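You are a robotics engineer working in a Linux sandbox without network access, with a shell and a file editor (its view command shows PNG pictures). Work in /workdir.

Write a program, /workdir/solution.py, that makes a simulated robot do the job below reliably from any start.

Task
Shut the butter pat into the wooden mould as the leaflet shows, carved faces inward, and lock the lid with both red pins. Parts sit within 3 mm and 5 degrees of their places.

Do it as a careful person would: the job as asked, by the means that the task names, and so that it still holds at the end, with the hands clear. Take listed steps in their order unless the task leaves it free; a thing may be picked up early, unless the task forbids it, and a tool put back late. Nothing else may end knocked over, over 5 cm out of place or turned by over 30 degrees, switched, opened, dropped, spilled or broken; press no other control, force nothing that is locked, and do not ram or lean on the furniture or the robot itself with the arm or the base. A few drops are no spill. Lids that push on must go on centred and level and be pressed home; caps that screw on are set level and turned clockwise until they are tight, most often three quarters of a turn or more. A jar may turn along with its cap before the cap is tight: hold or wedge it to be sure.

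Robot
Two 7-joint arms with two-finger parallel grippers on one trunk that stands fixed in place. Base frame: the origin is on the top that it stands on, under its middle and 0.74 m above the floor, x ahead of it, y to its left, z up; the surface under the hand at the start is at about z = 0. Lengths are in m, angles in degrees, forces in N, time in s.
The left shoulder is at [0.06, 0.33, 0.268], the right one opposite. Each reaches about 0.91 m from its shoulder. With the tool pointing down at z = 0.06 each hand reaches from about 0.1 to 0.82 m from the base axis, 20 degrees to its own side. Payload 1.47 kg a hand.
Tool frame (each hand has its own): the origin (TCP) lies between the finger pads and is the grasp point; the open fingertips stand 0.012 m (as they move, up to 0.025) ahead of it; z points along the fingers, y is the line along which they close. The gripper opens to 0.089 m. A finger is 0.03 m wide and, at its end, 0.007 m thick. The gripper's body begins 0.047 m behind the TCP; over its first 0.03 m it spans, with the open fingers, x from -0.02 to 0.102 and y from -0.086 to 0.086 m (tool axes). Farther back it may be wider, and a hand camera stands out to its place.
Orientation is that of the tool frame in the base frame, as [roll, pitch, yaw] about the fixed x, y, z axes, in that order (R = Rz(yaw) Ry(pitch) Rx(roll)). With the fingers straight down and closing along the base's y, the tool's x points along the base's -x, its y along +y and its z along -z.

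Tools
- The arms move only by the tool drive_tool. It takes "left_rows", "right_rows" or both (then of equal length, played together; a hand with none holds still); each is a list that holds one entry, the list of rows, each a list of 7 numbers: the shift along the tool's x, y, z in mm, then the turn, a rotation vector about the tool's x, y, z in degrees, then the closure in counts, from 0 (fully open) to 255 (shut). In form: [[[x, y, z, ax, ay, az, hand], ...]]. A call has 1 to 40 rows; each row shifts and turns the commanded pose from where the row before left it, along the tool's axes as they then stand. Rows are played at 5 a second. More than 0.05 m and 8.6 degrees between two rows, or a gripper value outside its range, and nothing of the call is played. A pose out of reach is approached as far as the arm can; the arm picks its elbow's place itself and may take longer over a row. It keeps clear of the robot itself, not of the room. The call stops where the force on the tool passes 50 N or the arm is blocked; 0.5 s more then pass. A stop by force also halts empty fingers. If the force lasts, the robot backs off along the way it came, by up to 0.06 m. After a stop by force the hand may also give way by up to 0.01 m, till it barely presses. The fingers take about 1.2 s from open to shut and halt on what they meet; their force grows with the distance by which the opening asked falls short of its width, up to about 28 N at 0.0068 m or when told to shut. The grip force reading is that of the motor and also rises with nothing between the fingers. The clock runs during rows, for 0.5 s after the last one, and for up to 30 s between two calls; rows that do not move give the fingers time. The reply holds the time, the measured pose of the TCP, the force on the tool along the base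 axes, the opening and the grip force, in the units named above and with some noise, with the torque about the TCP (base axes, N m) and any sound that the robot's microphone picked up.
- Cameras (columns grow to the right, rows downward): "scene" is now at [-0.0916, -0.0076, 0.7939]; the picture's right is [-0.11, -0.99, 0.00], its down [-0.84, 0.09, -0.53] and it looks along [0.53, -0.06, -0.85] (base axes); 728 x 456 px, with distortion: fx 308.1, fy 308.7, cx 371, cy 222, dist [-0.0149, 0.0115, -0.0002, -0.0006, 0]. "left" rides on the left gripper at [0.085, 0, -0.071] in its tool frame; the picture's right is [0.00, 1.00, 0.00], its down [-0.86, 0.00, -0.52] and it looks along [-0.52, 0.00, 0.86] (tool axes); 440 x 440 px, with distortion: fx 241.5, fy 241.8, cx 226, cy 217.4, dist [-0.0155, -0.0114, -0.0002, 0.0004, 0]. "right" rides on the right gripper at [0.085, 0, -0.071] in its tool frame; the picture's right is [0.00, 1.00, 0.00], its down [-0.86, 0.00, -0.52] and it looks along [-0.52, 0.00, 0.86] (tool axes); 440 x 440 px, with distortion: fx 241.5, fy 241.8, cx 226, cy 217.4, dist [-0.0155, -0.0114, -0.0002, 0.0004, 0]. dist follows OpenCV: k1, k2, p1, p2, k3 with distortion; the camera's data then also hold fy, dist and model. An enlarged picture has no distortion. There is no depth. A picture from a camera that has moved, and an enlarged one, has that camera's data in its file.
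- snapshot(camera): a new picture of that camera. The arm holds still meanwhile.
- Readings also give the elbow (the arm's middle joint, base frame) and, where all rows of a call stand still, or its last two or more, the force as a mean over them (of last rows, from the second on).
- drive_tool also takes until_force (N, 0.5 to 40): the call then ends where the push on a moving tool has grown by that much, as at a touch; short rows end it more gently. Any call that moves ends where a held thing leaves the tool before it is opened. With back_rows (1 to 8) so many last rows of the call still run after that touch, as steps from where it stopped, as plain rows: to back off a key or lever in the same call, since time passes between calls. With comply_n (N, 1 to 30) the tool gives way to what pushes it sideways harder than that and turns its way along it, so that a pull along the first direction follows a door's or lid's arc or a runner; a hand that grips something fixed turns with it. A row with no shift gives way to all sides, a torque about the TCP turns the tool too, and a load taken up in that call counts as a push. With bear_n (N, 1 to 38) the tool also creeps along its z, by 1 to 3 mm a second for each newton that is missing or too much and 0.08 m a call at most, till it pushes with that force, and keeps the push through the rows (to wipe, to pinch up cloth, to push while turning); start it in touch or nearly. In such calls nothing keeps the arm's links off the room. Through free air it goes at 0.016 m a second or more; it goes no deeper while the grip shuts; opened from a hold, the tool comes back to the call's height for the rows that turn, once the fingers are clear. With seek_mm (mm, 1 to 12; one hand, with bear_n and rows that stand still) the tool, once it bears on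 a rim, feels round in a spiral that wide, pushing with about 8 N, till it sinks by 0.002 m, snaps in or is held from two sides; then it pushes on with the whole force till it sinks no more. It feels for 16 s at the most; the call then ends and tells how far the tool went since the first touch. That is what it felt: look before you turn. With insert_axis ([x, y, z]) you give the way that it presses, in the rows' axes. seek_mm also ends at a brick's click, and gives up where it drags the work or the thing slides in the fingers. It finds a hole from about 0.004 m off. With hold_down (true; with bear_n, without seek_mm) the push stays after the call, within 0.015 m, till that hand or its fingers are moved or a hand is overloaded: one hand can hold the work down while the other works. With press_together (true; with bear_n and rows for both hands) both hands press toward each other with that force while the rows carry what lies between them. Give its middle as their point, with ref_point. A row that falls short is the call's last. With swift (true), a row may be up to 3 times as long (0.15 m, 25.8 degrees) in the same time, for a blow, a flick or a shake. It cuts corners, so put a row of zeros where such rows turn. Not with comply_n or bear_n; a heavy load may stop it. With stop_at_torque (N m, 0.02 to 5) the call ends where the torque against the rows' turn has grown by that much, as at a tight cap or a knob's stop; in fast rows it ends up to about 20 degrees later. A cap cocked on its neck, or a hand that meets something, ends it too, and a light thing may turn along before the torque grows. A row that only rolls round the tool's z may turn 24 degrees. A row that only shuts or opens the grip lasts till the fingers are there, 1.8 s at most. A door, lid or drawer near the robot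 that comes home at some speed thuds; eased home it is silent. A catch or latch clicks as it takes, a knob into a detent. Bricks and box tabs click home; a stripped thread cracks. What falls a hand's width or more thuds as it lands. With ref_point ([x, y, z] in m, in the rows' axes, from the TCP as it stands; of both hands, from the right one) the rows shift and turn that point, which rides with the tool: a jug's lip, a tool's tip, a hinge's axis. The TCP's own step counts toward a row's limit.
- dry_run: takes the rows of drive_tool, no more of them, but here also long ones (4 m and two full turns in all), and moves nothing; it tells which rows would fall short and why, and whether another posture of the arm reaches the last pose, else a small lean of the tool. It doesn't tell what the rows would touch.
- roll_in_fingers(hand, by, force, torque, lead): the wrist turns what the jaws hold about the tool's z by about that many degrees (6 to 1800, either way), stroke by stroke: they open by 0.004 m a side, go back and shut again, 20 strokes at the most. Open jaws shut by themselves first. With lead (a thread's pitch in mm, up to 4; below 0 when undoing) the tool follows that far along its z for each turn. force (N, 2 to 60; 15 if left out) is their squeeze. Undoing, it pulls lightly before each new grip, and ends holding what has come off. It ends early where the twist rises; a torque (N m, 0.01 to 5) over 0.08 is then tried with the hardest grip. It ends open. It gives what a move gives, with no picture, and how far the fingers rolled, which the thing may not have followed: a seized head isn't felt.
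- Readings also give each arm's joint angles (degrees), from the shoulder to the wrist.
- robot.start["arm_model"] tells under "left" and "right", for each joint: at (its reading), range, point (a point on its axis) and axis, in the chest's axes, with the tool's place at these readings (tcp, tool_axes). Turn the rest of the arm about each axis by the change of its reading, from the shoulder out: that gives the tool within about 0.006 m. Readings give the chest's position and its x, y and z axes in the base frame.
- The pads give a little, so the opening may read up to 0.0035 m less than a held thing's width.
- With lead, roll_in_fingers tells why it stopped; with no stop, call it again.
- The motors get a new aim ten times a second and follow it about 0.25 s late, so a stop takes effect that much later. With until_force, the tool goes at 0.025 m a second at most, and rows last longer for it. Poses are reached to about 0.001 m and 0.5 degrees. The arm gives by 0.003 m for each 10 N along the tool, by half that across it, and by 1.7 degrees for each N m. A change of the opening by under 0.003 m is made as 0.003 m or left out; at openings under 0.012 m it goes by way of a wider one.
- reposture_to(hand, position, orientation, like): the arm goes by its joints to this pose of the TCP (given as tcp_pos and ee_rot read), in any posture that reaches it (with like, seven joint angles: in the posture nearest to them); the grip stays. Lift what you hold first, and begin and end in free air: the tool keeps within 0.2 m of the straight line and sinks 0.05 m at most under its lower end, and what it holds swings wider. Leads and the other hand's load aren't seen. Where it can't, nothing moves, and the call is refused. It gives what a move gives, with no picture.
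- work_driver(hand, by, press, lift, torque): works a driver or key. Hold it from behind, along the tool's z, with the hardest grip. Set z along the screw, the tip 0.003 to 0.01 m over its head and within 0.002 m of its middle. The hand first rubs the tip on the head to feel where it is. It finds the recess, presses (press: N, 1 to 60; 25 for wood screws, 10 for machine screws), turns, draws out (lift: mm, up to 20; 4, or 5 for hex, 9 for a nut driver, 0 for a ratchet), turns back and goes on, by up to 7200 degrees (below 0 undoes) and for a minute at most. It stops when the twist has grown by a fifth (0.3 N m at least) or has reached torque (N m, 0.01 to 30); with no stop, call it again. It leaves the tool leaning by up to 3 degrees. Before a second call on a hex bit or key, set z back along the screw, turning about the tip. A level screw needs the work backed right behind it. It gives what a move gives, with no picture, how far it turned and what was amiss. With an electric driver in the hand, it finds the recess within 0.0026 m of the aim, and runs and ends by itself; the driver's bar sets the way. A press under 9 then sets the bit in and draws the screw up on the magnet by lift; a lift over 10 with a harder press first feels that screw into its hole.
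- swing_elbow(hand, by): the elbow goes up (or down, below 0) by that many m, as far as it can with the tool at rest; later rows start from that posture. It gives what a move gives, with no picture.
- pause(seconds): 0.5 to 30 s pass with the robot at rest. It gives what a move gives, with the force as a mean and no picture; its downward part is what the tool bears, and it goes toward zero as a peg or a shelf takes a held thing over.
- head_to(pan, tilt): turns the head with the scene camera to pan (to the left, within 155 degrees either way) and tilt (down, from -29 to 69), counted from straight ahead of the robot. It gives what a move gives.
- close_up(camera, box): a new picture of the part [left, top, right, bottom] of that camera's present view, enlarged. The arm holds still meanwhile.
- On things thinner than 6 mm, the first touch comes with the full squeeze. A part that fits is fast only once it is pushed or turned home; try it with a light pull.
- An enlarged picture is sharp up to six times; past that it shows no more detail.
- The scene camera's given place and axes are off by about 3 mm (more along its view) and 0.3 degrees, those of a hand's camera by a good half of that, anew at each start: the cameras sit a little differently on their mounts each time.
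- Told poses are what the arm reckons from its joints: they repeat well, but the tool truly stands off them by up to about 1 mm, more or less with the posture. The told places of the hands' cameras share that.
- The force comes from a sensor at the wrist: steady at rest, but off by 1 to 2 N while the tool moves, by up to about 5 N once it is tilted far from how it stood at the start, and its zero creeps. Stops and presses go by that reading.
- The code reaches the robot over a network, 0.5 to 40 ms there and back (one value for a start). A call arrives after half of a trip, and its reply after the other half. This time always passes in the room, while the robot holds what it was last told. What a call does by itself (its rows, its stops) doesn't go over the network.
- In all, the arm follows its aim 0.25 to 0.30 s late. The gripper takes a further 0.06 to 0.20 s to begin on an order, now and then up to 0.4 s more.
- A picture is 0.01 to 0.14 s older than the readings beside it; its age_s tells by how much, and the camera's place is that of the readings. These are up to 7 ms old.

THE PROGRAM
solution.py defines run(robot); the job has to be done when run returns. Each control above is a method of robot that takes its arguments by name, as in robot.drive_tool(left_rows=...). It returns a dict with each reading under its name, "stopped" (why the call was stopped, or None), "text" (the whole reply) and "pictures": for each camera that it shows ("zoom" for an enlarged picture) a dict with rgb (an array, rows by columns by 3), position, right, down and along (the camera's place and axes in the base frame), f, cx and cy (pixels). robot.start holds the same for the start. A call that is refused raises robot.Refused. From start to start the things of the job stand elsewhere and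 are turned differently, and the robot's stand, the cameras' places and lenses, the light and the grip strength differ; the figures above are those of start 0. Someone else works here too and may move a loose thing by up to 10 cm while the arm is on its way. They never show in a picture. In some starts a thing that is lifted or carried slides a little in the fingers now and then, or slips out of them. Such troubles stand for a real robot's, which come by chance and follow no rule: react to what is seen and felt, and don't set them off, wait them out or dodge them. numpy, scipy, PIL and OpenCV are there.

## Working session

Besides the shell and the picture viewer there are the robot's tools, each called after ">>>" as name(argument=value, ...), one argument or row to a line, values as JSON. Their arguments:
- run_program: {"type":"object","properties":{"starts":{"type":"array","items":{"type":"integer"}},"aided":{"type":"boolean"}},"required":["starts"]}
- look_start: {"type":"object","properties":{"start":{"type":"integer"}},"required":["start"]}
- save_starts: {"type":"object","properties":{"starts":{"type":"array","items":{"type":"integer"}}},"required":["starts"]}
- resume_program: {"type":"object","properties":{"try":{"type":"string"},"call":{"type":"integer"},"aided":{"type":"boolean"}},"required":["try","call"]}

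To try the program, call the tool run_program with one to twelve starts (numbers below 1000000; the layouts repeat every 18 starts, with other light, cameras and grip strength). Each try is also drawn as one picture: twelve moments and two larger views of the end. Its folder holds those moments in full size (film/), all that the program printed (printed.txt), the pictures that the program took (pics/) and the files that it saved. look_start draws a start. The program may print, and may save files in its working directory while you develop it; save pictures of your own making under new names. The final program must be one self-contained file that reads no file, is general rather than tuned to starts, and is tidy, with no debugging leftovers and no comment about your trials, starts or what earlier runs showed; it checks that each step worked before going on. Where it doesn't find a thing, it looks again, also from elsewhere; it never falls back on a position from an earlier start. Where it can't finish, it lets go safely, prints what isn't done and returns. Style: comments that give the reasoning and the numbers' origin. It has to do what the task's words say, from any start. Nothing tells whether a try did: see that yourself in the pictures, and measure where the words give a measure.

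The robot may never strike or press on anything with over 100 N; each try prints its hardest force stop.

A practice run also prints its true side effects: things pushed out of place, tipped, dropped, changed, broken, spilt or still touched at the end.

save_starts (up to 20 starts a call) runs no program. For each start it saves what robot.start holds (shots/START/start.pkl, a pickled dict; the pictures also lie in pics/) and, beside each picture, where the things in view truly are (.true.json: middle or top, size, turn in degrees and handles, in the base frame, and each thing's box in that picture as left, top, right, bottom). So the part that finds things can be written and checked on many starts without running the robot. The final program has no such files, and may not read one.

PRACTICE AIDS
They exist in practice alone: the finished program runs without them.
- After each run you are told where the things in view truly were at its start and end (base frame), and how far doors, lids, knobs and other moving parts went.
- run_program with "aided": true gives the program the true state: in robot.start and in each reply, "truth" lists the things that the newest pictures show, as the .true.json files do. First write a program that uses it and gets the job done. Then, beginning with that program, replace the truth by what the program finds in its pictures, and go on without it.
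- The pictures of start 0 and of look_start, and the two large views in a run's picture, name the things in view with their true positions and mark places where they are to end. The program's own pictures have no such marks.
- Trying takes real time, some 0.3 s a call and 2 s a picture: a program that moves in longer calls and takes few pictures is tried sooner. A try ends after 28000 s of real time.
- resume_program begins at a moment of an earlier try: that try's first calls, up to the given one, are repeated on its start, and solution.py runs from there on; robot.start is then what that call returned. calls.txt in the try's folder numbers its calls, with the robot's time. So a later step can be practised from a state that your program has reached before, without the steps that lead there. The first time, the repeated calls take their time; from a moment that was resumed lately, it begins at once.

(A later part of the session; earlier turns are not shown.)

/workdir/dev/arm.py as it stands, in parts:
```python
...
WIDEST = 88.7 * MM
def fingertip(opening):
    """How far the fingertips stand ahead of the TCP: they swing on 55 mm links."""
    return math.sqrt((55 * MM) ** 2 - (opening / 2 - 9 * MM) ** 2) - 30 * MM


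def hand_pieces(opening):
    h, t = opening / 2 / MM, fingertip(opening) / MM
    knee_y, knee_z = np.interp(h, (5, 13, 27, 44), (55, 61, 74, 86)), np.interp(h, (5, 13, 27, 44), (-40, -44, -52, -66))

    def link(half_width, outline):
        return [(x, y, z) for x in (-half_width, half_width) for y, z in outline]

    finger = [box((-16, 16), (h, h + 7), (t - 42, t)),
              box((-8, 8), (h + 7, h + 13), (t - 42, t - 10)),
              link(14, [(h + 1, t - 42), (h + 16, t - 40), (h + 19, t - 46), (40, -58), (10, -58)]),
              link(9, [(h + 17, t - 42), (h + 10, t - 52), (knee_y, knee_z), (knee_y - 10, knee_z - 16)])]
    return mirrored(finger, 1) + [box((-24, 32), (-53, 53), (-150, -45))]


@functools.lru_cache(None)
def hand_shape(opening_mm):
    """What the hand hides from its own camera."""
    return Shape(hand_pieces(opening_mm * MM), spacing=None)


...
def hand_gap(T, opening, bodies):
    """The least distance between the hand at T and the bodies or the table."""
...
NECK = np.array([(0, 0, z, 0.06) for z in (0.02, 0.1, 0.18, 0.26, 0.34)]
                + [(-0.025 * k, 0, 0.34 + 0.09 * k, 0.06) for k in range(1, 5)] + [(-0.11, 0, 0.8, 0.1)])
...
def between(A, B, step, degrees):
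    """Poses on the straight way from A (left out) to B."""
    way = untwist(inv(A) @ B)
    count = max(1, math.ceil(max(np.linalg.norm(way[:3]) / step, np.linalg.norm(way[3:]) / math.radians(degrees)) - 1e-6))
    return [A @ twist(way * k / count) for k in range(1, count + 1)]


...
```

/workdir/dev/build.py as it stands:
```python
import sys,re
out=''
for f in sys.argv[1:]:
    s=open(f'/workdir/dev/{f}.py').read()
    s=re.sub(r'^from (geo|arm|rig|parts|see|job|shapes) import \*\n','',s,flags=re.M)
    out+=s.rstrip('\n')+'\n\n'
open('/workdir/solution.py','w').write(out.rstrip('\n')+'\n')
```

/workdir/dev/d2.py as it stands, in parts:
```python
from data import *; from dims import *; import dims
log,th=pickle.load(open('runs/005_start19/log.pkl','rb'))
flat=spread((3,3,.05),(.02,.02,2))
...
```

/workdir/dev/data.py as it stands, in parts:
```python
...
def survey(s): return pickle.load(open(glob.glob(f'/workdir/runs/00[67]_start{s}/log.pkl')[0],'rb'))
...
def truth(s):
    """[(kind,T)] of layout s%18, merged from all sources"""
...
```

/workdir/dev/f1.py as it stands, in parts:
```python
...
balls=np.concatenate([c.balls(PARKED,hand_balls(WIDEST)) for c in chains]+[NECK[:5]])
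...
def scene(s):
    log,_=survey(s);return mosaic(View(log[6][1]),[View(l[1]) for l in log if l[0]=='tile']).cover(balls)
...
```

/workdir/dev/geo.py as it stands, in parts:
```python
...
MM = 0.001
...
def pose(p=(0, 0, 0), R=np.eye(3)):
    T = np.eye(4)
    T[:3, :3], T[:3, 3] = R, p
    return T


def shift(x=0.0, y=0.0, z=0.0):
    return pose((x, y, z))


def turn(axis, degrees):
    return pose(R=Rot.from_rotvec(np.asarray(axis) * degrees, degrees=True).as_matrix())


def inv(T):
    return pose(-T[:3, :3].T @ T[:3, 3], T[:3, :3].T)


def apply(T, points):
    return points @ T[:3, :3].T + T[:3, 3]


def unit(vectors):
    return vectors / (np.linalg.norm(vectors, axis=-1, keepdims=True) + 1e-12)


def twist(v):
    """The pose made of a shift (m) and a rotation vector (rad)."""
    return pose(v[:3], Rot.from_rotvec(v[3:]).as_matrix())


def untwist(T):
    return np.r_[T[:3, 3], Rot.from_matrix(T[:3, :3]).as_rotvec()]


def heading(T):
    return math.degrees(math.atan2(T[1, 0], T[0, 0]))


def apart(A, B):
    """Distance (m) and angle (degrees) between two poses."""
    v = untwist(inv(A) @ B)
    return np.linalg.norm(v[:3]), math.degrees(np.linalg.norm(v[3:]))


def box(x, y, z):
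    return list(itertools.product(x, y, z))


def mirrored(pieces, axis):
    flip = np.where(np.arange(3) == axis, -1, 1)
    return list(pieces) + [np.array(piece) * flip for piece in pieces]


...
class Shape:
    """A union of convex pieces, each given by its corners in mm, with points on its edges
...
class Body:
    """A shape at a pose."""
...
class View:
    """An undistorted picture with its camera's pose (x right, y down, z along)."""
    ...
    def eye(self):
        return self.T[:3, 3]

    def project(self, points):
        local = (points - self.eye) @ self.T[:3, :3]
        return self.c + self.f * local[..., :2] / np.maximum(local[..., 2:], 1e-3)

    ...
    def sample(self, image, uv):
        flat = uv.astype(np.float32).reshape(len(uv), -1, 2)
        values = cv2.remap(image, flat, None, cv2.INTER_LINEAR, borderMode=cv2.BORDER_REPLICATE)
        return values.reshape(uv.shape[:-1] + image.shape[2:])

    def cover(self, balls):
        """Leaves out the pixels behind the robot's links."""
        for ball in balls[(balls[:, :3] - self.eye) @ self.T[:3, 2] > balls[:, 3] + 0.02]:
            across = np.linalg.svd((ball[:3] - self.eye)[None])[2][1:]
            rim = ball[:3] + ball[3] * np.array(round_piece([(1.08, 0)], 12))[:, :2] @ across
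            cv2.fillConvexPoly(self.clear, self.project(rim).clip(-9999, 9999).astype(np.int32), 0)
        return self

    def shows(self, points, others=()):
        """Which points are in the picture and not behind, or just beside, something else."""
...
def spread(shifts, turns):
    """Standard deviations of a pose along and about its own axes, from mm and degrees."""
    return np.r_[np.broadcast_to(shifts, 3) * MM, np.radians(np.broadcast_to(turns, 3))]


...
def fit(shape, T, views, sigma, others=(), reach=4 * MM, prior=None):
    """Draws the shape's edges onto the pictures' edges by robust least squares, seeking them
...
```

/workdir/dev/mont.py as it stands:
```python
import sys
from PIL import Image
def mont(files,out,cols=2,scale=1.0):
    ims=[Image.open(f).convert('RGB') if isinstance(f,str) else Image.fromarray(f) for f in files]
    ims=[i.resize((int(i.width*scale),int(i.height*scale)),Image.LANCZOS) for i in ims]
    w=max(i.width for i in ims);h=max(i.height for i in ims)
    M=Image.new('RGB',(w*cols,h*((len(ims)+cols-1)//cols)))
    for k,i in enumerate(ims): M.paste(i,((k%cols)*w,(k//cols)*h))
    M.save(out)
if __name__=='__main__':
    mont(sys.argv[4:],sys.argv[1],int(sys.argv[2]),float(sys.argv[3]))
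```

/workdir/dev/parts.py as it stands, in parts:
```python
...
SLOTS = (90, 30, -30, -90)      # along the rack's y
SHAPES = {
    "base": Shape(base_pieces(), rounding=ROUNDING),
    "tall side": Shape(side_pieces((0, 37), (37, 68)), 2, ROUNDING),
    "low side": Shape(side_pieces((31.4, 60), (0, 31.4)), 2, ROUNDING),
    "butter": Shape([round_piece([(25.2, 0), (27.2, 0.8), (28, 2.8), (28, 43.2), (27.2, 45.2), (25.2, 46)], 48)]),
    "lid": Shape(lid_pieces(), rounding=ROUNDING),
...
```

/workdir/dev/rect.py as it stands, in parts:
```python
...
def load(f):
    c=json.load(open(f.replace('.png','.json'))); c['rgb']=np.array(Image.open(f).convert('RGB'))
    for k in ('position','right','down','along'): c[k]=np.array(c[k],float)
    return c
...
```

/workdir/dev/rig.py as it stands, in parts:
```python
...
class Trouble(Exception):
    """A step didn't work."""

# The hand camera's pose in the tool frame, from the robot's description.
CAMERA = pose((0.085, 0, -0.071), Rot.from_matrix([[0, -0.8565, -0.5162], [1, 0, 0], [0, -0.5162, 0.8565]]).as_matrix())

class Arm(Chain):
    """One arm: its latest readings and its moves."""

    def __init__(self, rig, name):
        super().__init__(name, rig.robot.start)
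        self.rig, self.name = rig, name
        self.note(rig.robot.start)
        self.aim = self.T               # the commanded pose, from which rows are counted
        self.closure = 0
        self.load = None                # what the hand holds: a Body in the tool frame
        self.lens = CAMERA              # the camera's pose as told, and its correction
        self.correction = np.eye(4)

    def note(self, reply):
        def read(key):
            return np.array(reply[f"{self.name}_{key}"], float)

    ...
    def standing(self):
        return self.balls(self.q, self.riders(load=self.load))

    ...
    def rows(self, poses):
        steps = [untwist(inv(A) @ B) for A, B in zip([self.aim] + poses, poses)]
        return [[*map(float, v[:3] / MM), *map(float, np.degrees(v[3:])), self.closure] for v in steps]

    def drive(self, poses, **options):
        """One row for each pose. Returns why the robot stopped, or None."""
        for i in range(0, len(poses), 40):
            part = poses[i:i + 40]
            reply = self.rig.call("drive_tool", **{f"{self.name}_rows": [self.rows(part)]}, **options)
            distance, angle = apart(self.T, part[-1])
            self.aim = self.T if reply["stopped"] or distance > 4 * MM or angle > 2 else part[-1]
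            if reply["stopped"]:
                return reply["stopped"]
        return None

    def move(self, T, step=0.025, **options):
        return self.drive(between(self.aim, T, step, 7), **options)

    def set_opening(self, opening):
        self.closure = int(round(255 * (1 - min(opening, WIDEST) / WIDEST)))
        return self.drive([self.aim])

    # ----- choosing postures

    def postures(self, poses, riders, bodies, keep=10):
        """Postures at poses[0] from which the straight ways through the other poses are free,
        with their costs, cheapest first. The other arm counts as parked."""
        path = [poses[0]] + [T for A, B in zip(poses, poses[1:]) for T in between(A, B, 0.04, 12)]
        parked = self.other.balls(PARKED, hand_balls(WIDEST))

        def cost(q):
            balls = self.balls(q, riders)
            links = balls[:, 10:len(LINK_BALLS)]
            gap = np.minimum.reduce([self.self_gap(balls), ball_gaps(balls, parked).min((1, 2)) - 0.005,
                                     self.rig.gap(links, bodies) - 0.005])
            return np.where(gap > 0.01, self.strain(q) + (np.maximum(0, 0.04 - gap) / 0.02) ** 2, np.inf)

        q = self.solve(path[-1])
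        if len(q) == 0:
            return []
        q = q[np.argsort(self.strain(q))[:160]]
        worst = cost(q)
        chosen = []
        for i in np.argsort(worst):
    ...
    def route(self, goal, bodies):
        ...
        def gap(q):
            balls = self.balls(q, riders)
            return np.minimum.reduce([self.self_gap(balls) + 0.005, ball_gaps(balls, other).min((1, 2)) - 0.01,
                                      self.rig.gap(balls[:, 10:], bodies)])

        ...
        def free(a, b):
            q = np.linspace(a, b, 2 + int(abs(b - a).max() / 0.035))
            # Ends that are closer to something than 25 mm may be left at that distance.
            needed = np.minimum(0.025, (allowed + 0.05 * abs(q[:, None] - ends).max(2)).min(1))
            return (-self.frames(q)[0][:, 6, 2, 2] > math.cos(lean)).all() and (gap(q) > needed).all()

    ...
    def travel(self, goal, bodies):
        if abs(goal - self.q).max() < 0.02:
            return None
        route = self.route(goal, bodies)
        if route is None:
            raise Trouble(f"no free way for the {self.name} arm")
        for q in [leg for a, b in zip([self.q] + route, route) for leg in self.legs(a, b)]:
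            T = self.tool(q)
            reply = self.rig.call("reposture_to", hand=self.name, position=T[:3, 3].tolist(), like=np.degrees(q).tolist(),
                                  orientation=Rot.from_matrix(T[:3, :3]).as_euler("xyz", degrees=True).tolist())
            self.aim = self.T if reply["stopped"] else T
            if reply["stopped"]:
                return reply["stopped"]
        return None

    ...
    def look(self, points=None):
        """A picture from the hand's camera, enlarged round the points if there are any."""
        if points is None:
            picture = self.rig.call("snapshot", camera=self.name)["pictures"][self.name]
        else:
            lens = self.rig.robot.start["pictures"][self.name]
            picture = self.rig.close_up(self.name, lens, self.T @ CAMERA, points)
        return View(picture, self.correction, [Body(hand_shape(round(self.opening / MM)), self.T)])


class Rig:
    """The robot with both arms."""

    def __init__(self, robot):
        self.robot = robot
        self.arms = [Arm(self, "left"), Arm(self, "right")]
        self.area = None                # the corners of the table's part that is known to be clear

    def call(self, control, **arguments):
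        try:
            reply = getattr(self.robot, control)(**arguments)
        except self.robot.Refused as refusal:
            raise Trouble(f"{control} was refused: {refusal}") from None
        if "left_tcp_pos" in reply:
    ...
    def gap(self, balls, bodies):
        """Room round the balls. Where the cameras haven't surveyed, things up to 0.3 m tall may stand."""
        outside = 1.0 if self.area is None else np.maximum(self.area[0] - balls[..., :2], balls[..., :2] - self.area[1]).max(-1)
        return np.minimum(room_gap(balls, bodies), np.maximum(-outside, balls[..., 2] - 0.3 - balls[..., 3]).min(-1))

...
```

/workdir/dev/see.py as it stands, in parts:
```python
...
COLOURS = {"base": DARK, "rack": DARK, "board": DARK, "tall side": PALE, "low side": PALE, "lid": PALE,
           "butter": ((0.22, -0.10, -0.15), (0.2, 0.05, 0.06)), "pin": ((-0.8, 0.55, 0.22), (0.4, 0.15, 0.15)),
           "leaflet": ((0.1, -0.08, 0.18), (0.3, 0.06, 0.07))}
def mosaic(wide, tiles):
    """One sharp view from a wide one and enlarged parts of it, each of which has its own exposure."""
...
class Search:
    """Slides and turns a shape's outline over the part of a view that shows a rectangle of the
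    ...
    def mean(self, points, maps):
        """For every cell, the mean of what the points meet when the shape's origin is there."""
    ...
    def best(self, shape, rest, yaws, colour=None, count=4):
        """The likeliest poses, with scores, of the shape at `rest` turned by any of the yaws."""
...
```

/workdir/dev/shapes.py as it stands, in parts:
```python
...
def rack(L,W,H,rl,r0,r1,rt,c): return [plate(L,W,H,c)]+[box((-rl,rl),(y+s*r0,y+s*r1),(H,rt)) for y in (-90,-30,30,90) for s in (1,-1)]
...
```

View /workdir/pics/a.png

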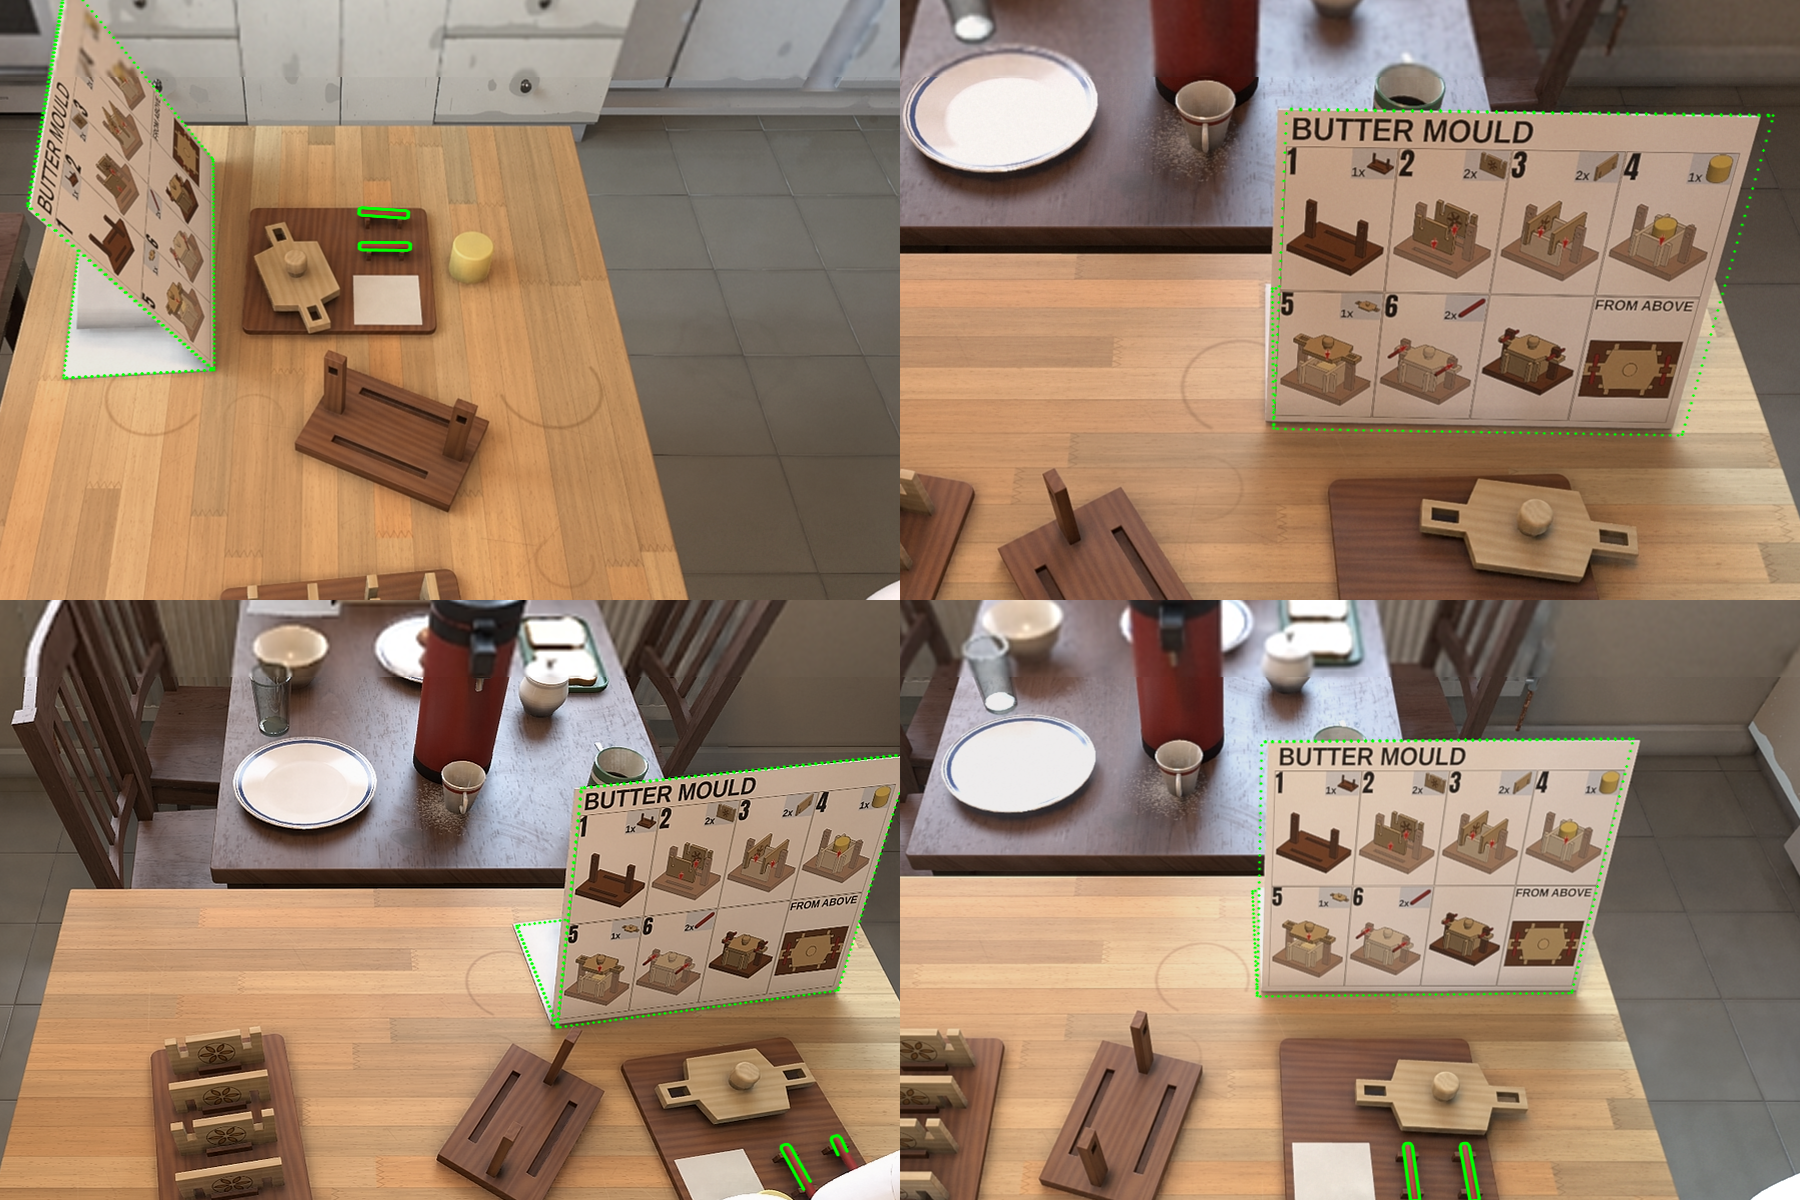

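```bash
cd /workdir && tail -15 runs/005_start19/printed.txt; python3 - <<'EOF'
s=open('dev/arm.py').read()
a=s.index('def hand_pieces');b=s.index('@functools.lru_cache(None)\ndef hand_shape')
s=s[:a]+'''def finger_pieces(opening, length=42):
    """One finger's end: the plate with the pad and the narrower rib behind it."""
    h, t = opening / 2 / MM, fingertip(opening) / MM
    return [box((-15.5, 15.5), (h + 0.3, h + 7.15), (t - length, t)), box((-9.4, 9.4), (h + 7.15, h + 12.8), (t - length, t - 11.3))]


def hand_pieces(opening):
    h, t = opening / 2 / MM, fingertip(opening) / MM
    knee_y, knee_z = np.interp(h, (5, 13, 27, 44), (55, 61, 74, 86)), np.interp(h, (5, 13, 27, 44), (-40, -44, -52, -66))

    def link(half_width, outline):
        return [(x, y, z) for x in (-half_width, half_width) for y, z in outline]

    links = [link(14, [(h + 1, t - 42), (h + 16, t - 40), (h + 19, t - 46), (40, -58), (10, -58)]),
             link(9, [(h + 17, t - 42), (h + 10, t - 52), (knee_y, knee_z), (knee_y - 10, knee_z - 16)])]
    return mirrored(finger_pieces(opening) + links, 1) + [box((-24, 32), (-53, 53), (-150, -45))]


'''+s[b:]
s=s.replace("return math.sqrt((55 * MM) ** 2 - (opening / 2 - 9 * MM) ** 2) - 30 * MM","return math.sqrt((56 * MM) ** 2 - (opening / 2 - 9 * MM) ** 2) - 31.5 * MM")
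open('dev/arm.py','w').write(s)
EOF
cat > dev/k1.py <<'EOF'
from data import *; from arm import *
print([round(fingertip(o*MM)/MM,2) for o in (0,10,30,56,88.7)])
D=[]
for s in range(36,54):
    for l in survey(s)[0][:2]:
        v=View(l[1]);lens=inv(l[2])@v.T
        S=Shape([apply(inv(lens),np.array(p)*MM)/MM for p in mirrored(finger_pieces(WIDEST,28),1)],1);S.sharp[:]=False
        f=fit(S,v.T,[v],spread((1.2,1.2,2.5),.15),reach=.004);c=untwist(inv(f.T)@v.T);D.append(np.r_[c[:3]*1000,np.degrees(c[3:]),f.match])
D=np.array(D);print(D[:12]);print(D.mean(0),D.std(0),D[:,6].min())
B=[Body(SHAPES['base'],np.eye(4))]+[Body(SHAPES['tall side'],shift(0,y,.01)) for y in(-.04,.04)]
for tilt in (0,10,15,20,25,30):
  for x in (0,6,10,14,16):
    r=[]
    for d in (8,10,12,15,18,21,24):
        G=shift(x*MM,0,(60-d)*MM)@turn(X,180)@turn(Y,-tilt)@shift(z=-fingertip(.01))
        r.append(hand_gap(shift(.04,0,.018)@turn(Z,90)@G,.016,B)/MM)
    print(tilt,x,np.round(r,1))
EOF
python3 dev/k1.py
```

```text
0.025 [-0.2 -0.5  0.5] [ 0.1 -0.1  0.1] [-0.3 -0.6  0.2] 327
0.025 [-0.  -0.2 -0.3] [ 0.1 -0.1 -0.3] [-0.1 -0.3 -0.6] 333
0.025 [-0.4  0.3 -0.1] [ 0.  -0.1  0.2] [-0.2  0.1 -0.1] 342
0.025 [-0.6 -0.1  0.2] [0.1 0.1 0.1] [-0.4 -0.2 -0.1] 347
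0.025 [-0.5 -0.   0. ] [0.1 0.1 0.1] [-0.6 -0.1 -0.1] 354
0.004 [-0.5 -0.   0.5] [ 0.  -0.  -0.1] [-0.5 -0.1  0.3] 359
0.004 [-0.4 -0.  -0.5] [-0.   0.   0.2] [-0.4 -0.  -0.5] 364
0.004 [ 0.1 -0.1 -0. ] [-0.   0.  -0.3] [ 0.1 -0.1 -0.2] 370
0.004 [-0.9  0.5  0.2] [-0.   0.1  0. ] [-0.9  0.5 -0.1] 374
0.004 [-0.5 -0.4 -0.2] [ 0. -0. -0.] [-0.5 -0.3 -0.4] 379
0.002 [-0.5  0.1 -0.1] [-0.  -0.   0.3] [-0.5  0.1 -0.2] 385
0.002 [-0.4  0.5 -0.1] [ 0.  -0.   0.1] [-0.5  0.3 -0.1] 390
0.002 [-0.6  0.3  0.2] [0. 0. 0.] [-0.5  0.3 -0.1] 395
0.002 [-0.2  0.3  0.2] [ 0. -0.  0.] [-0.1  0.3  0. ] 401
0.002 [-0.5  0.5  0.5] [-0.  0.  0.] [-0.4  0.4  0.3] 406
[23.77, 24.36, 24.18, 21.18, 11.93]
[[-0.62  1.81  1.3  -0.07 -0.    0.01  0.61]
 [ 0.82  0.68  1.88 -0.06  0.07  0.01  0.61]
 [ 0.19  1.76  1.69 -0.07  0.04  0.    0.65]
 [-0.33  2.66  3.14 -0.09 -0.01  0.05  0.56]
 [ 2.33  0.49 -1.22 -0.02  0.07 -0.04  0.62]
 [ 2.4   0.49 -1.65 -0.03  0.13  0.07  0.64]
 [-0.32 -2.44  1.32  0.07  0.03  0.02  0.68]
 [ 0.98  0.3  -0.64 -0.03  0.04  0.04  0.61]
 [ 1.73 -0.88 -1.32  0.01  0.12  0.13  0.64]
 [-0.25 -0.5  -0.56 -0.01  0.02  0.    0.63]
 [ 0.2   1.97  2.5  -0.07 -0.01 -0.08  0.64]
 [ 1.06  1.17  1.33 -0.04  0.01 -0.05  0.61]]
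[ 0.31  0.26  0.17 -0.02  0.02  0.01  0.63] [1.08 1.27 1.88 0.04 0.05 0.05 0.06] 0.3670153481833192
0 0 [ 0.1 -1.  -1.1 -2.1 -3.1 -4.5 -6. ]
0 6 [-1.1 -1.9 -3.1 -4.4 -4.5 -3.3 -4.2]
0 10 [-1.1 -1.9 -2.8 -4.9 -5.  -5.  -5. ]
0 14 [-1.  -1.  -1.  -2.3 -2.3 -3.6 -4.2]
0 16 [ 0.1 -1.  -1.  -2.3 -2.3 -3.6 -4. ]
10 0 [-0.5 -1.9 -2.8 -4.9 -5.5 -5.9 -5.7]
10 6 [-0.1 -1.2 -1.2 -1.8 -2.3 -3.2 -3.6]
10 10 [ 0.5  0.5 -1.  -1.  -1.2 -1.2 -1.2]
10 14 [1.7 1.7 1.7 1.7 1.7 1.7 1.1]
10 16 [ 1.8  1.8  1.1  1.   0.4 -0.2 -0.5]
15 0 [-0.7 -1.9 -2.  -2.7 -2.7 -3.  -3.6]
15 6 [ 0.5  0.5 -1.  -1.  -1.  -1.  -0.7]
15 10 [1.6 1.6 1.6 1.6 1.6 1.6 1.6]
15 14 [ 2.6  2.1  2.1  1.1  0.1  0.1 -0.9]
15 16 [ 1.1  0.6  0.1 -0.7 -0.9 -1.9 -2.3]
20 0 [ 0.5 -0.4 -1.  -1.  -2.2 -2.2 -2.2]
20 6 [1.5 1.5 1.5 1.5 1.5 1.5 1.5]
20 10 [4.5 4.  4.  2.6 1.7 1.3 0. ]
20 14 [ 1.3  1.3  0.5 -0.  -1.4 -1.4 -2.7]
20 16 [ 0.6 -0.7 -0.7 -2.  -2.  -3.4 -4.3]
25 0 [0.5 0.5 0.5 0.5 0.5 0.5 0.5]
25 6 [4.2 4.2 4.2 3.7 3.  2.1 0.5]
25 10 [ 2.9  2.9  2.1  1.3 -0.3 -0.3 -1.9]
25 14 [ 0.6  0.6 -1.1 -1.1 -2.7 -3.4 -4.3]
25 16 [-0.8 -1.4 -1.4 -3.1 -3.9 -4.7 -4.7]
30 0 [2. 2. 2. 2. 2. 2. 2.]
30 6 [ 4.2  4.2  3.3  2.3  0.6  0.4 -1.5]
30 10 [ 2.1  2.   0.2  0.2 -1.7 -2.4 -3.6]
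30 14 [ 0.  -1.3 -1.9 -3.  -3.8 -4.3 -4.3]
30 16 [-2.  -2.  -3.3 -3.9 -4.2 -4.2 -4.2]
```

```bash
cd /workdir && python3 - <<'EOF'
s=open('dev/rig.py').read()
a=s.index('# The hand camera');b=s.index('class Arm')
s=s[:a]+s[b:]
s=s.replace('''        self.lens = CAMERA              # the camera's pose as told, and its correction
        self.correction = np.eye(4)
''','''        self.lens = inv(self.T) @ View(rig.robot.start["pictures"][name]).T      # the camera's pose as told
        self.correction = np.eye(4)     # and how it truly sits
''')
s=s.replace("self.T @ CAMERA, points)","self.T @ self.lens, points)")
s=s.replace('''    def drive(self, poses, **options):
        """One row for each pose. Returns why the robot stopped, or None."""
        for i in range(0, len(poses), 40):
            part = poses[i:i + 40]
            reply = self.rig.call("drive_tool", **{f"{self.name}_rows": [self.rows(part)]}, **options)
            distance, angle = apart(self.T, part[-1])
            self.aim = self.T if reply["stopped"] or distance > 4 * MM or angle > 2 else part[-1]
            if reply["stopped"]:
                return reply["stopped"]
        return None

    def move(self, T, step=0.025, **options):
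        return self.drive(between(self.aim, T, step, 7), **options)

    def set_opening(self, opening):
        self.closure = int(round(255 * (1 - min(opening, WIDEST) / WIDEST)))
        return self.drive([self.aim])
''','''    def drive(self, poses, **options):
        """One row for each pose. Returns why the hand didn't get there, or None."""
        for i in range(0, len(poses), 40):
            part = poses[i:i + 40]
            reply = self.rig.call("drive_tool", **{f"{self.name}_rows": [self.rows(part)]}, **options)
            distance, angle = apart(self.T, part[-1])
            stop = reply["stopped"] or ("it fell short" if distance > 4 * MM or angle > 2 else None)
            self.aim = self.T if stop else part[-1]
            if stop:
                return stop
        return None

    def feel(self, T, force):
        """Goes slowly to T; tells whether something stopped the hand on the way."""
        return self.drive(between(self.aim, T, 5 * MM, 3), until_force=force) is not None

    def move(self, T, **options):
        """A straight move through free air."""
        stop = self.drive(between(self.aim, T, 0.02, 7), **options)
        if stop:
            raise Trouble(f"the {self.name} hand was stopped: {stop}")

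    def creep(self, T, force):
        """Like feel, but true to 0.3 mm or so. The joints lag by up to a millimetre, much the same all
        along a slow move, so each step is aimed off by what the readings showed after the last."""
        start, lag = self.aim, np.zeros(6)
        way = unit(T[:3, 3] - start[:3, 3]) @ T[:3, :3]
        for goal in between(start, T, 2.5 * MM, 2):
            if self.drive([goal @ twist(-lag)], until_force=force):
                return True
            error = untwist(inv(goal) @ self.T)
            error[:3] -= way * (error[:3] @ way)
            lag += 0.7 * error
        return False

    def set_opening(self, opening):
        self.closure = int(round(255 * (1 - min(opening, WIDEST) / WIDEST)))
        self.drive([self.aim])
''')
s=s.replace('''        if abs(goal - self.q).max() < 0.02:
            return None
''','''        if abs(goal - self.q).max() < 0.02:
            return
''').replace('''            if reply["stopped"]:
                return reply["stopped"]
        return None

    # ----- pictures''','''            if reply["stopped"]:
                raise Trouble(f"the {self.name} arm was stopped: {reply['stopped']}")

    # ----- pictures''')
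s=s.replace('''                                      self.rig.gap(balls[:, 10:], bodies)])''','''                                      self.rig.gap(balls[:, 10:], bodies), (balls[:, 10:, 2] - balls[:, 10:, 3]).min(1) - 0.05])''')
s=s.replace('''        return View(picture, self.correction, [Body(hand_shape(round(self.opening / MM)), self.T)])
''','''        return View(picture, self.correction, [Body(hand_shape(round(self.opening / MM)), self.T)])

    def calibrate(self):
        """Finds how the camera sits on its mount from the outline of the wide open fingers."""
        self.correction = np.eye(4)
        ends = np.array(mirrored(finger_pieces(WIDEST, 28), 1)) * MM
        view = self.look(apply(self.T, ends.reshape(-1, 3)))
        fingers = Shape(apply(inv(self.lens), ends) / MM, 1)
        fingers.sharp[:] = False        # black on black: only the outline shows
        view.blockers = []
        # The mounts are said to be off by about 1.5 mm, more along the view, and by 0.15 degrees.
        found = fit(fingers, view.T, [view], spread((1.2, 1.2, 2.5), 0.15))
        if found.match > 0.45:
            self.correction = inv(found.T) @ view.T
        return found.match > 0.45
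''')
s+='''
    def overview(self):
        """The scene camera's view of the whole table, from four pictures enlarged 2.5 times."""
        self.call("head_to", pan=0, tilt=60)
        wide = View(self.call("snapshot", camera="scene")["pictures"]["scene"])
        tiles = [View(self.call("close_up", camera="scene", box=[u, v, u + 291, v + 182])["pictures"]["zoom"])
                 for u in (95, 360) for v in (50, 185)]
        return mosaic(wide, tiles).cover(np.concatenate([arm.standing() for arm in self.arms] + [NECK[:5]]))
'''
s=s.replace("from arm import *\n","from arm import *\nfrom see import *\n")
open('dev/rig.py','w').write(s)
EOF
cat > dev/c2.py <<'EOF'
from f1 import *
def face(v,T,kind,others):
    side=np.sign(apply(inv(T),v.eye)[1]);x,z=np.meshgrid(np.arange(-33,34),np.arange(66,1,-1))
    P=apply(T,np.stack([x,0*x+5*side,z],-1)*MM);sh=v.shows(P.reshape(-1,3),others).reshape(x.shape)
    im=v.sample(v.rgb,v.project(P));return cv2.resize((im*(0.4+.6*sh[...,None])).astype(np.uint8),None,fx=3,fy=3),abs(unit(v.eye-apply(T,np.array([0,0,.03])))@T[:3,1]),side
ims=[]
for s in (36,37,40,41,49):
    v=scene(s);bs=[(k,Body(SHAPES[k],T)) for k,T in truth(s)]
    for k,b in bs:
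        if k!='leaflet': b.T=fit(b.shape,b.T,[v],spread((5,5,.1),(.1,.1,1)),[o for _,o in bs if o is not b],reach=.006).T
    for k,b in bs:
        if 'side' in k:
            im,c,sd=face(v,b.T,k,[o for _,o in bs if o is not b]);cv2.putText(im,f'{s} {k[:4]} {c:.2f} {sd:+.0f}',(2,12),0,.45,(0,255,0));ims.append(im)
log,th=pickle.load(open('runs/005_start19/log.pkl','rb'))
for i,k,T in ((8,'tall side',shift(.3601,.33936,.01)),(11,'tall side',shift(.2425,.3627,.01)),(9,'low side',shift(.3013,.351,.01)),(12,'low side',shift(.1848,.3744,.01))):
    v=View(log[i][1]);T=fit(SHAPES[k],T@turn(Z,-101.3),[v],spread(3,.3)).T;ims.append(face(v,T,k,[])[0])
mont(ims,'pics/a.png',8)
EOF
python3 dev/c2.py
```

```text
(no output)
```

View /workdir/pics/a.png

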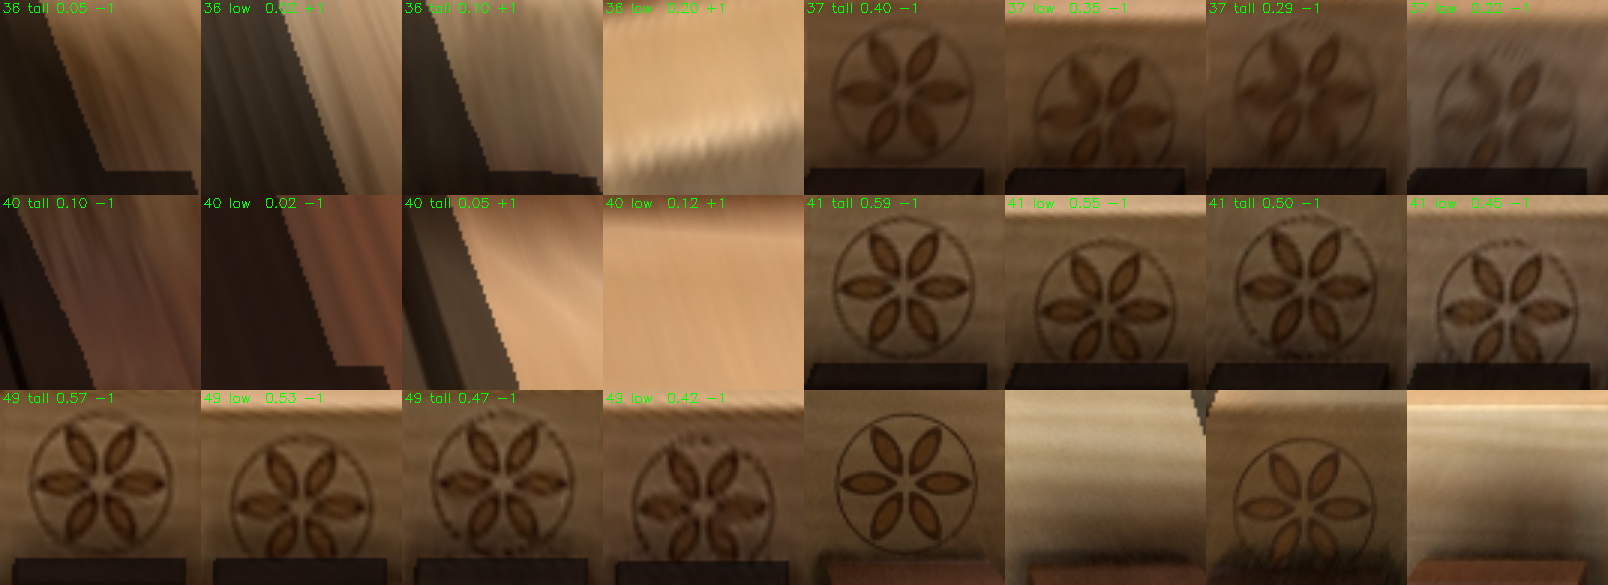

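```bash
cd /workdir && cat >> dev/see.py <<'EOF'


def carved_face(view, side, others):
    """Whether a side's flower is on its +y face (1) or its -y face (-1); 0 if this view can't tell.

    The flower's six dark petals make the brightness swing six times round its middle."""
    middle = np.array([0, 0, 35 if side.kind == "tall side" else 27]) * MM
    facing = unit(apply(inv(side.T), view.eye) - middle)[1]
    angle, radius = (a.ravel() for a in np.meshgrid(np.radians(np.arange(0, 360, 5)), np.array([10, 12, 14]) * MM))
    swings = []
    for dx, dz in itertools.product(np.array([-2, 0, 2]) * MM, repeat=2):
        ring = apply(side.T, middle + np.c_[dx + radius * np.cos(angle), np.full(len(angle), np.sign(facing) * 5 * MM), dz + radius * np.sin(angle)])
        shown = view.shows(ring, others)
        if shown.mean() > 0.6:
            tone = np.log(view.sample(view.smooth, view.project(ring[shown])).sum(1) + 20)
            a = angle[shown]
            swings.append(np.linalg.lstsq(np.c_[-np.cos(6 * a), np.cos(a), np.sin(a), a ** 0], tone, rcond=None)[0][0])
    if not swings or abs(facing) < 0.2:
        return 0
    return int(np.sign(facing)) * (1 if max(swings) > 0.07 else -1 if max(swings) < 0.025 and abs(facing) > 0.35 else 0)
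EOF
cat > dev/table.py <<'EOF'
from see import *


# ---------------------------------------------------------------------------------------------
# What lies where
# ---------------------------------------------------------------------------------------------

SIDES = ("tall side", "low side")
# The part of the table that the hands can reach.
TABLE = np.array([(0.03, -0.72), (0.95, 0.6)])
# For each kind: the turn after which it looks the same again, the heights at which it rests
# upright (on the table, on the 10 mm board or rack, in a cradle), and the least score of a find.
KINDS = {"leaflet": (360, (0,), 0.36), "board": (360, (0,), 0.18), "rack": (180, (0,), 0.2), "base": (180, (0,), 0.36),
         "tall side": (180, (10, 0), 0.4), "low side": (180, (10, 0), 0.45), "lid": (180, (10, 0), 0.36),
         "butter": (1, (10, 0), 0.27), "pin": (180, (27, 15, 5), 0.36)}


class Thing(Body):
    def __init__(self, kind):
        super().__init__(SHAPES[kind], None)        # no pose while it isn't found
        self.kind = kind
        self.faced = kind not in SIDES              # a side's pose has the carved face on +y once this is set
        self.seat = None                            # its pose on the base once it is fitted
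        self.held = False


def joined(bodies):
    """One shape made of several, for the search."""
    return Shape([apply(body.T, hull.points) / MM for body in bodies for hull in body.shape.hulls], 5)


class Table:
    def __init__(self):
        self.things = [Thing(kind) for kind in KINDS for _ in range(2 if kind in SIDES or kind == "pin" else 1)]
        self.leaflet, self.board, self.rack, self.base = self.things[:4]

    def known(self, but=None):
        return [thing for thing in self.things if thing.T is not None and thing is not but]

    def standing(self, but=None):
        return [thing for thing in self.known(but) if not thing.held]

    def fitted(self, *kinds):
        return [thing for thing in self.things if thing.seat is not None and (not kinds or thing.kind in kinds)]

    def put(self, thing, T):
        thing.T = T
        if thing is self.base:
            for part in self.fitted():
                part.T = None if T is None else T @ part.seat

    def play(self, thing):
        """How far a resting thing's pose may be from a level guess. Lid and butter may lie aslant on
        the board's edge; sides and pins show too little of their height and tilt to leave them free."""
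        if thing.kind in ("lid", "butter"):
            return spread(5, (6, 6, 3 if thing.kind == "lid" else 0.01))
        if thing.kind == "pin":
            return spread((5, 5, 1), (0.01, 0.5, 4))
        return spread((5, 5, 0.7), (1, 0.3, 3) if thing.kind in SIDES else (0.2, 0.2, 3))

    def match(self, thing, T, views, sigma=None, reach=4 * MM):
        others = [other for other in self.known(thing) if other.kind != "leaflet" or thing.kind != "board"]
        return fit(thing.shape, T, views, self.play(thing) if sigma is None else sigma, others, reach)

    def taken(self, thing, T):
        """Whether another thing is known to be where this one would be."""
        middle = apply(T, thing.shape.middle)
        flat = ("board", "rack", "base")
        return any(np.linalg.norm(other.middle - middle) < (0.12 if thing.kind in flat and other.kind in flat else 0.025)
                   for other in self.standing(thing) if (other.kind in flat) == (thing.kind in flat))

    # ----- close by

    def track(self, thing, view, within):
        """Updates a thing that is within that distance of its last pose; tells whether it was there."""
        found = self.match(thing, thing.T, [view])
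        if found.match < 0.8:
            level = shift(*thing.T[:2, 3])
            search = Search(view, thing.T[:2, 3] - within, thing.T[:2, 3] + within, 2 * MM if within < 0.05 else 3 * MM, thing.shape.radius + 0.02)
            period, heights, _ = KINDS[thing.kind]
            yaws = heading(thing.T) + (np.arange(-12, 13, 2) if within < 0.05 else np.arange(-60, 61, 3)) * (period > 1)
            shape = self.outline(thing)
            starts = [T for z in heights for _, T in search.best(shape, shift(z=z * MM), np.unique(yaws), count=2) if not self.taken(thing, T)]
            found = max([found] + [self.match(thing, T, [view]) for T in starts], key=lambda f: f.match * min(f.seen, 0.4))
        if found.match < 0.6 or found.seen < 0.15:
            return False
        self.put(thing, found.T)
        return True

    def outline(self, thing):
        """The shape to search for: the base with what is fitted to it."""
        if thing is self.base and self.fitted():
            return joined([Body(thing.shape, np.eye(4))] + [Body(part.shape, part.seat) for part in self.fitted()])
        return thing.shape

    # ----- anywhere

    def guesses(self, thing):
        """Where a thing is kept before use."""
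        if thing.kind in SIDES and self.rack.T is not None:
            return [self.rack.T @ shift(0, y * MM, 10 * MM) for y in SLOTS]
        return []

    def seek(self, thing, search):
        period, heights, least = KINDS[thing.kind]
        shape, colour = self.outline(thing), COLOURS[thing.kind]
        if thing is self.rack:      # the sides hide most of it, so it is sought with them
            shape = joined([Body(shape, np.eye(4))] + [Body(SHAPES[kind], shift(0, y * MM, 10 * MM)) for kind, y in zip(2 * SIDES, SLOTS)])
            period, colour = 360, None
        starts = [(1.0, T) for T in self.guesses(thing)]
        for attempt in range(2):
            finds = [(score, self.match(thing, T, [search.view], reach=5 * MM)) for score, T in starts if score > least and not self.taken(thing, T)]
            finds = [(score * (0.5 + f.match), f.T) for score, f in finds if f.match > (0.7 if thing.kind in SIDES else 0.3) and not self.taken(thing, f.T)]
            if finds:
                self.put(thing, max(finds, key=lambda find: find[0])[1])
                return
            # The yaw's step moves the outline by one cell or so.
            yaws = np.arange(0, period, np.clip(math.degrees(1.25 * search.cell / np.linalg.norm(shape.high[:2])), 2, 8))
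            if attempt == 0:
                starts = search.best(shape, shift(z=heights[0] * MM), yaws, colour, 10 if thing.kind in SIDES else 5)

    def survey(self, view, low, high):
        """Seeks all that is missing in that rectangle of the table."""
        search = Search(view, low, high, 4 * MM, 0.24)
        for thing in self.things:
            if thing.T is None and thing.seat is None:
                self.seek(thing, search)
        self.read_faces(view)

    def read_faces(self, view):
        for side in self.standing():
            if not side.faced:
                found = self.match(side, side.T, [view])
                face = found.match > 0.65 and carved_face(view, Thing.at(side.kind, found.T), self.known(side))
                if face:
                    side.T, side.faced = found.T @ turn(Z, 90 - 90 * face), True
EOF
python3 - <<'EOF'
s=open('/workdir/dev/table.py').read()
s=s.replace("carved_face(view, Thing.at(side.kind, found.T), self.known(side))","carved_face(view, side.kind, found.T, self.known(side))").replace("            level = shift(*thing.T[:2, 3])\n","")
open('/workdir/dev/table.py','w').write(s)
s=open('/workdir/dev/see.py').read()
s=s.replace("def carved_face(view, side, others):","def carved_face(view, kind, T, others):").replace("side.kind","kind").replace("side.T","T")
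open('/workdir/dev/see.py','w').write(s)
s=open('/workdir/dev/build.py').read().replace("job|shapes","job|shapes|table|hold")
open('/workdir/dev/build.py','w').write(s)
EOF
cat > dev/f3.py <<'EOF'
from f1 import *; from table import *
for s in map(int,sys.argv[1:]):
    v=scene(s);t0=time.time();tb=Table();tb.survey(v,*TABLE);tr=truth(s);line=''
    for t in tb.things:
        if t.T is None: line+=f' {t.kind[:4]}:NONE';continue
        c=[T for k,T in tr if k==t.kind]
        if not c: line+=f' {t.kind[:4]}:?';continue
        T=min(c,key=lambda T:np.linalg.norm((T-t.T)[:2,3]));p=KINDS[t.kind][0];d=np.linalg.norm((T-t.T)[:2,3])*1000;a=abs((heading(T)-heading(t.T)+p/2)%p-p/2)
        line+=f' {t.kind[:4]}:{d:.0f}/{a:.0f}'+('!!' if d>12 or a>5 else '')+('' if t.kind not in SIDES else '?' if not t.faced else '-' if apart(T,t.T)[1]>90 else '+')
    print(s,round(time.time()-t0),line,flush=True)
EOF
export OMP_NUM_THREADS=1 OPENBLAS_NUM_THREADS=1; (python3 dev/f3.py 36 37 38 39 40 41 42 43 44 > /tmp/a & python3 dev/f3.py 45 46 47 48 49 50 51 52 53 > /tmp/b; wait); cat /tmp/a /tmp/b
```

```text
36 9  leaf:5/0 boar:5/0 rack:5/0 base:5/0 tall:8/0? tall:55/0!!? low :5/1? low :56/1!!? lid:5/0 butt:16/0!! pin:5/5!! pin:6/1
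37 10  leaf:13/1!! boar:5/180!! rack:2/1 base:2/0 tall:1/0- tall:2/0- low :1/0- low :2/0- lid:1/0 butt:3/0 pin:4/0 pin:3/1
38 12  leaf:3/1 boar:3/0 rack:4/0 base:3/0 tall:4/0- tall:4/0- low :4/0- low :5/0- lid:3/0 butt:4/0 pin:4/0 pin:4/0
39 11  leaf:8/2 boar:1/0 rack:2/0 base:1/0 tall:1/0- tall:1/0- low :1/0? low :1/0- lid:1/0 butt:2/0 pin:1/0 pin:1/1
40 11  leaf:10/1 boar:8/0 rack:7/0 base:9/0 tall:8/0? tall:52/1!!? low :8/0? low :67/0!!? lid:8/1 butt:16/0!! pin:9/7!! pin:9/1
41 10  leaf:3/0 boar:2/0 rack:2/0 base:1/0 tall:2/0- tall:2/0- low :2/0- low :2/0- lid:1/0 butt:2/0 pin:2/0 pin:1/0
42 10  leaf:5/0 boar:2/0 rack:2/0 base:2/0 tall:59/0!!? tall:3/1? low :3/0? low :64/0!!? lid:6/1 butt:8/0 pin:4/1 pin:2/1
43 11  leaf:6/1 boar:2/0 rack:2/0 base:2/0 tall:3/0- tall:2/0- low :3/0- low :2/0- lid:2/0 butt:4/0 pin:3/0 pin:3/0
44 10  leaf:2/0 boar:4/1 rack:2/0 base:2/0 tall:2/0? tall:59/0!!? low :2/0? low :60/0!!? lid:3/0 butt:14/0!! pin:1/1 pin:3/7!!
45 10  leaf:5/0 boar:5/0 rack:3/0 base:4/0 tall:3/0- tall:3/0- low :4/0- low :4/0? lid:5/0 butt:5/0 pin:6/0 pin:5/1
46 13  leaf:7/1 boar:4/0 rack:7/1 base:6/0 tall:7/1- tall:7/1- low :6/1- low :7/1- lid:4/1 butt:5/0 pin:4/1 pin:4/1
47 11  leaf:? boar:6/0 rack:4/0 base:5/0 tall:60/0!!? tall:4/0? low :4/0? low :59/0!!? lid:5/0 butt:7/0 pin:11/0 pin:6/0
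48 11  leaf:2/0 boar:4/0 rack:4/0 base:3/0 tall:4/1- tall:4/1- low :4/0- low :4/0- lid:5/0 butt:4/0 pin:3/1 pin:3/0
49 12  leaf:? boar:1/2 rack:1/0 base:2/0 tall:1/0- tall:3/0- low :0/0- low :1/0- lid:1/0 butt:NONE pin:1/0 pin:NONE
50 10  leaf:1/0 boar:6/0 rack:3/0 base:3/0 tall:3/0? tall:56/0!!? low :3/0? low :64/0!!? lid:2/0 butt:21/0!! pin:4/1 pin:8/0
51 11  leaf:6/1 boar:4/0 rack:0/0 base:2/1 tall:1/0- tall:0/0- low :0/0- low :1/0- lid:4/0 butt:7/0 pin:4/0 pin:5/0
52 11  leaf:6/1 boar:5/180!! rack:3/1 base:3/0 tall:2/0- tall:2/0- low :2/0- low :3/0- lid:7/0 butt:4/0 pin:6/1 pin:5/2
53 10  leaf:? boar:8/0 rack:7/0 base:7/0 tall:7/0- tall:7/0- low :7/0- low :7/0- lid:12/1 butt:NONE pin:NONE pin:NONE
```

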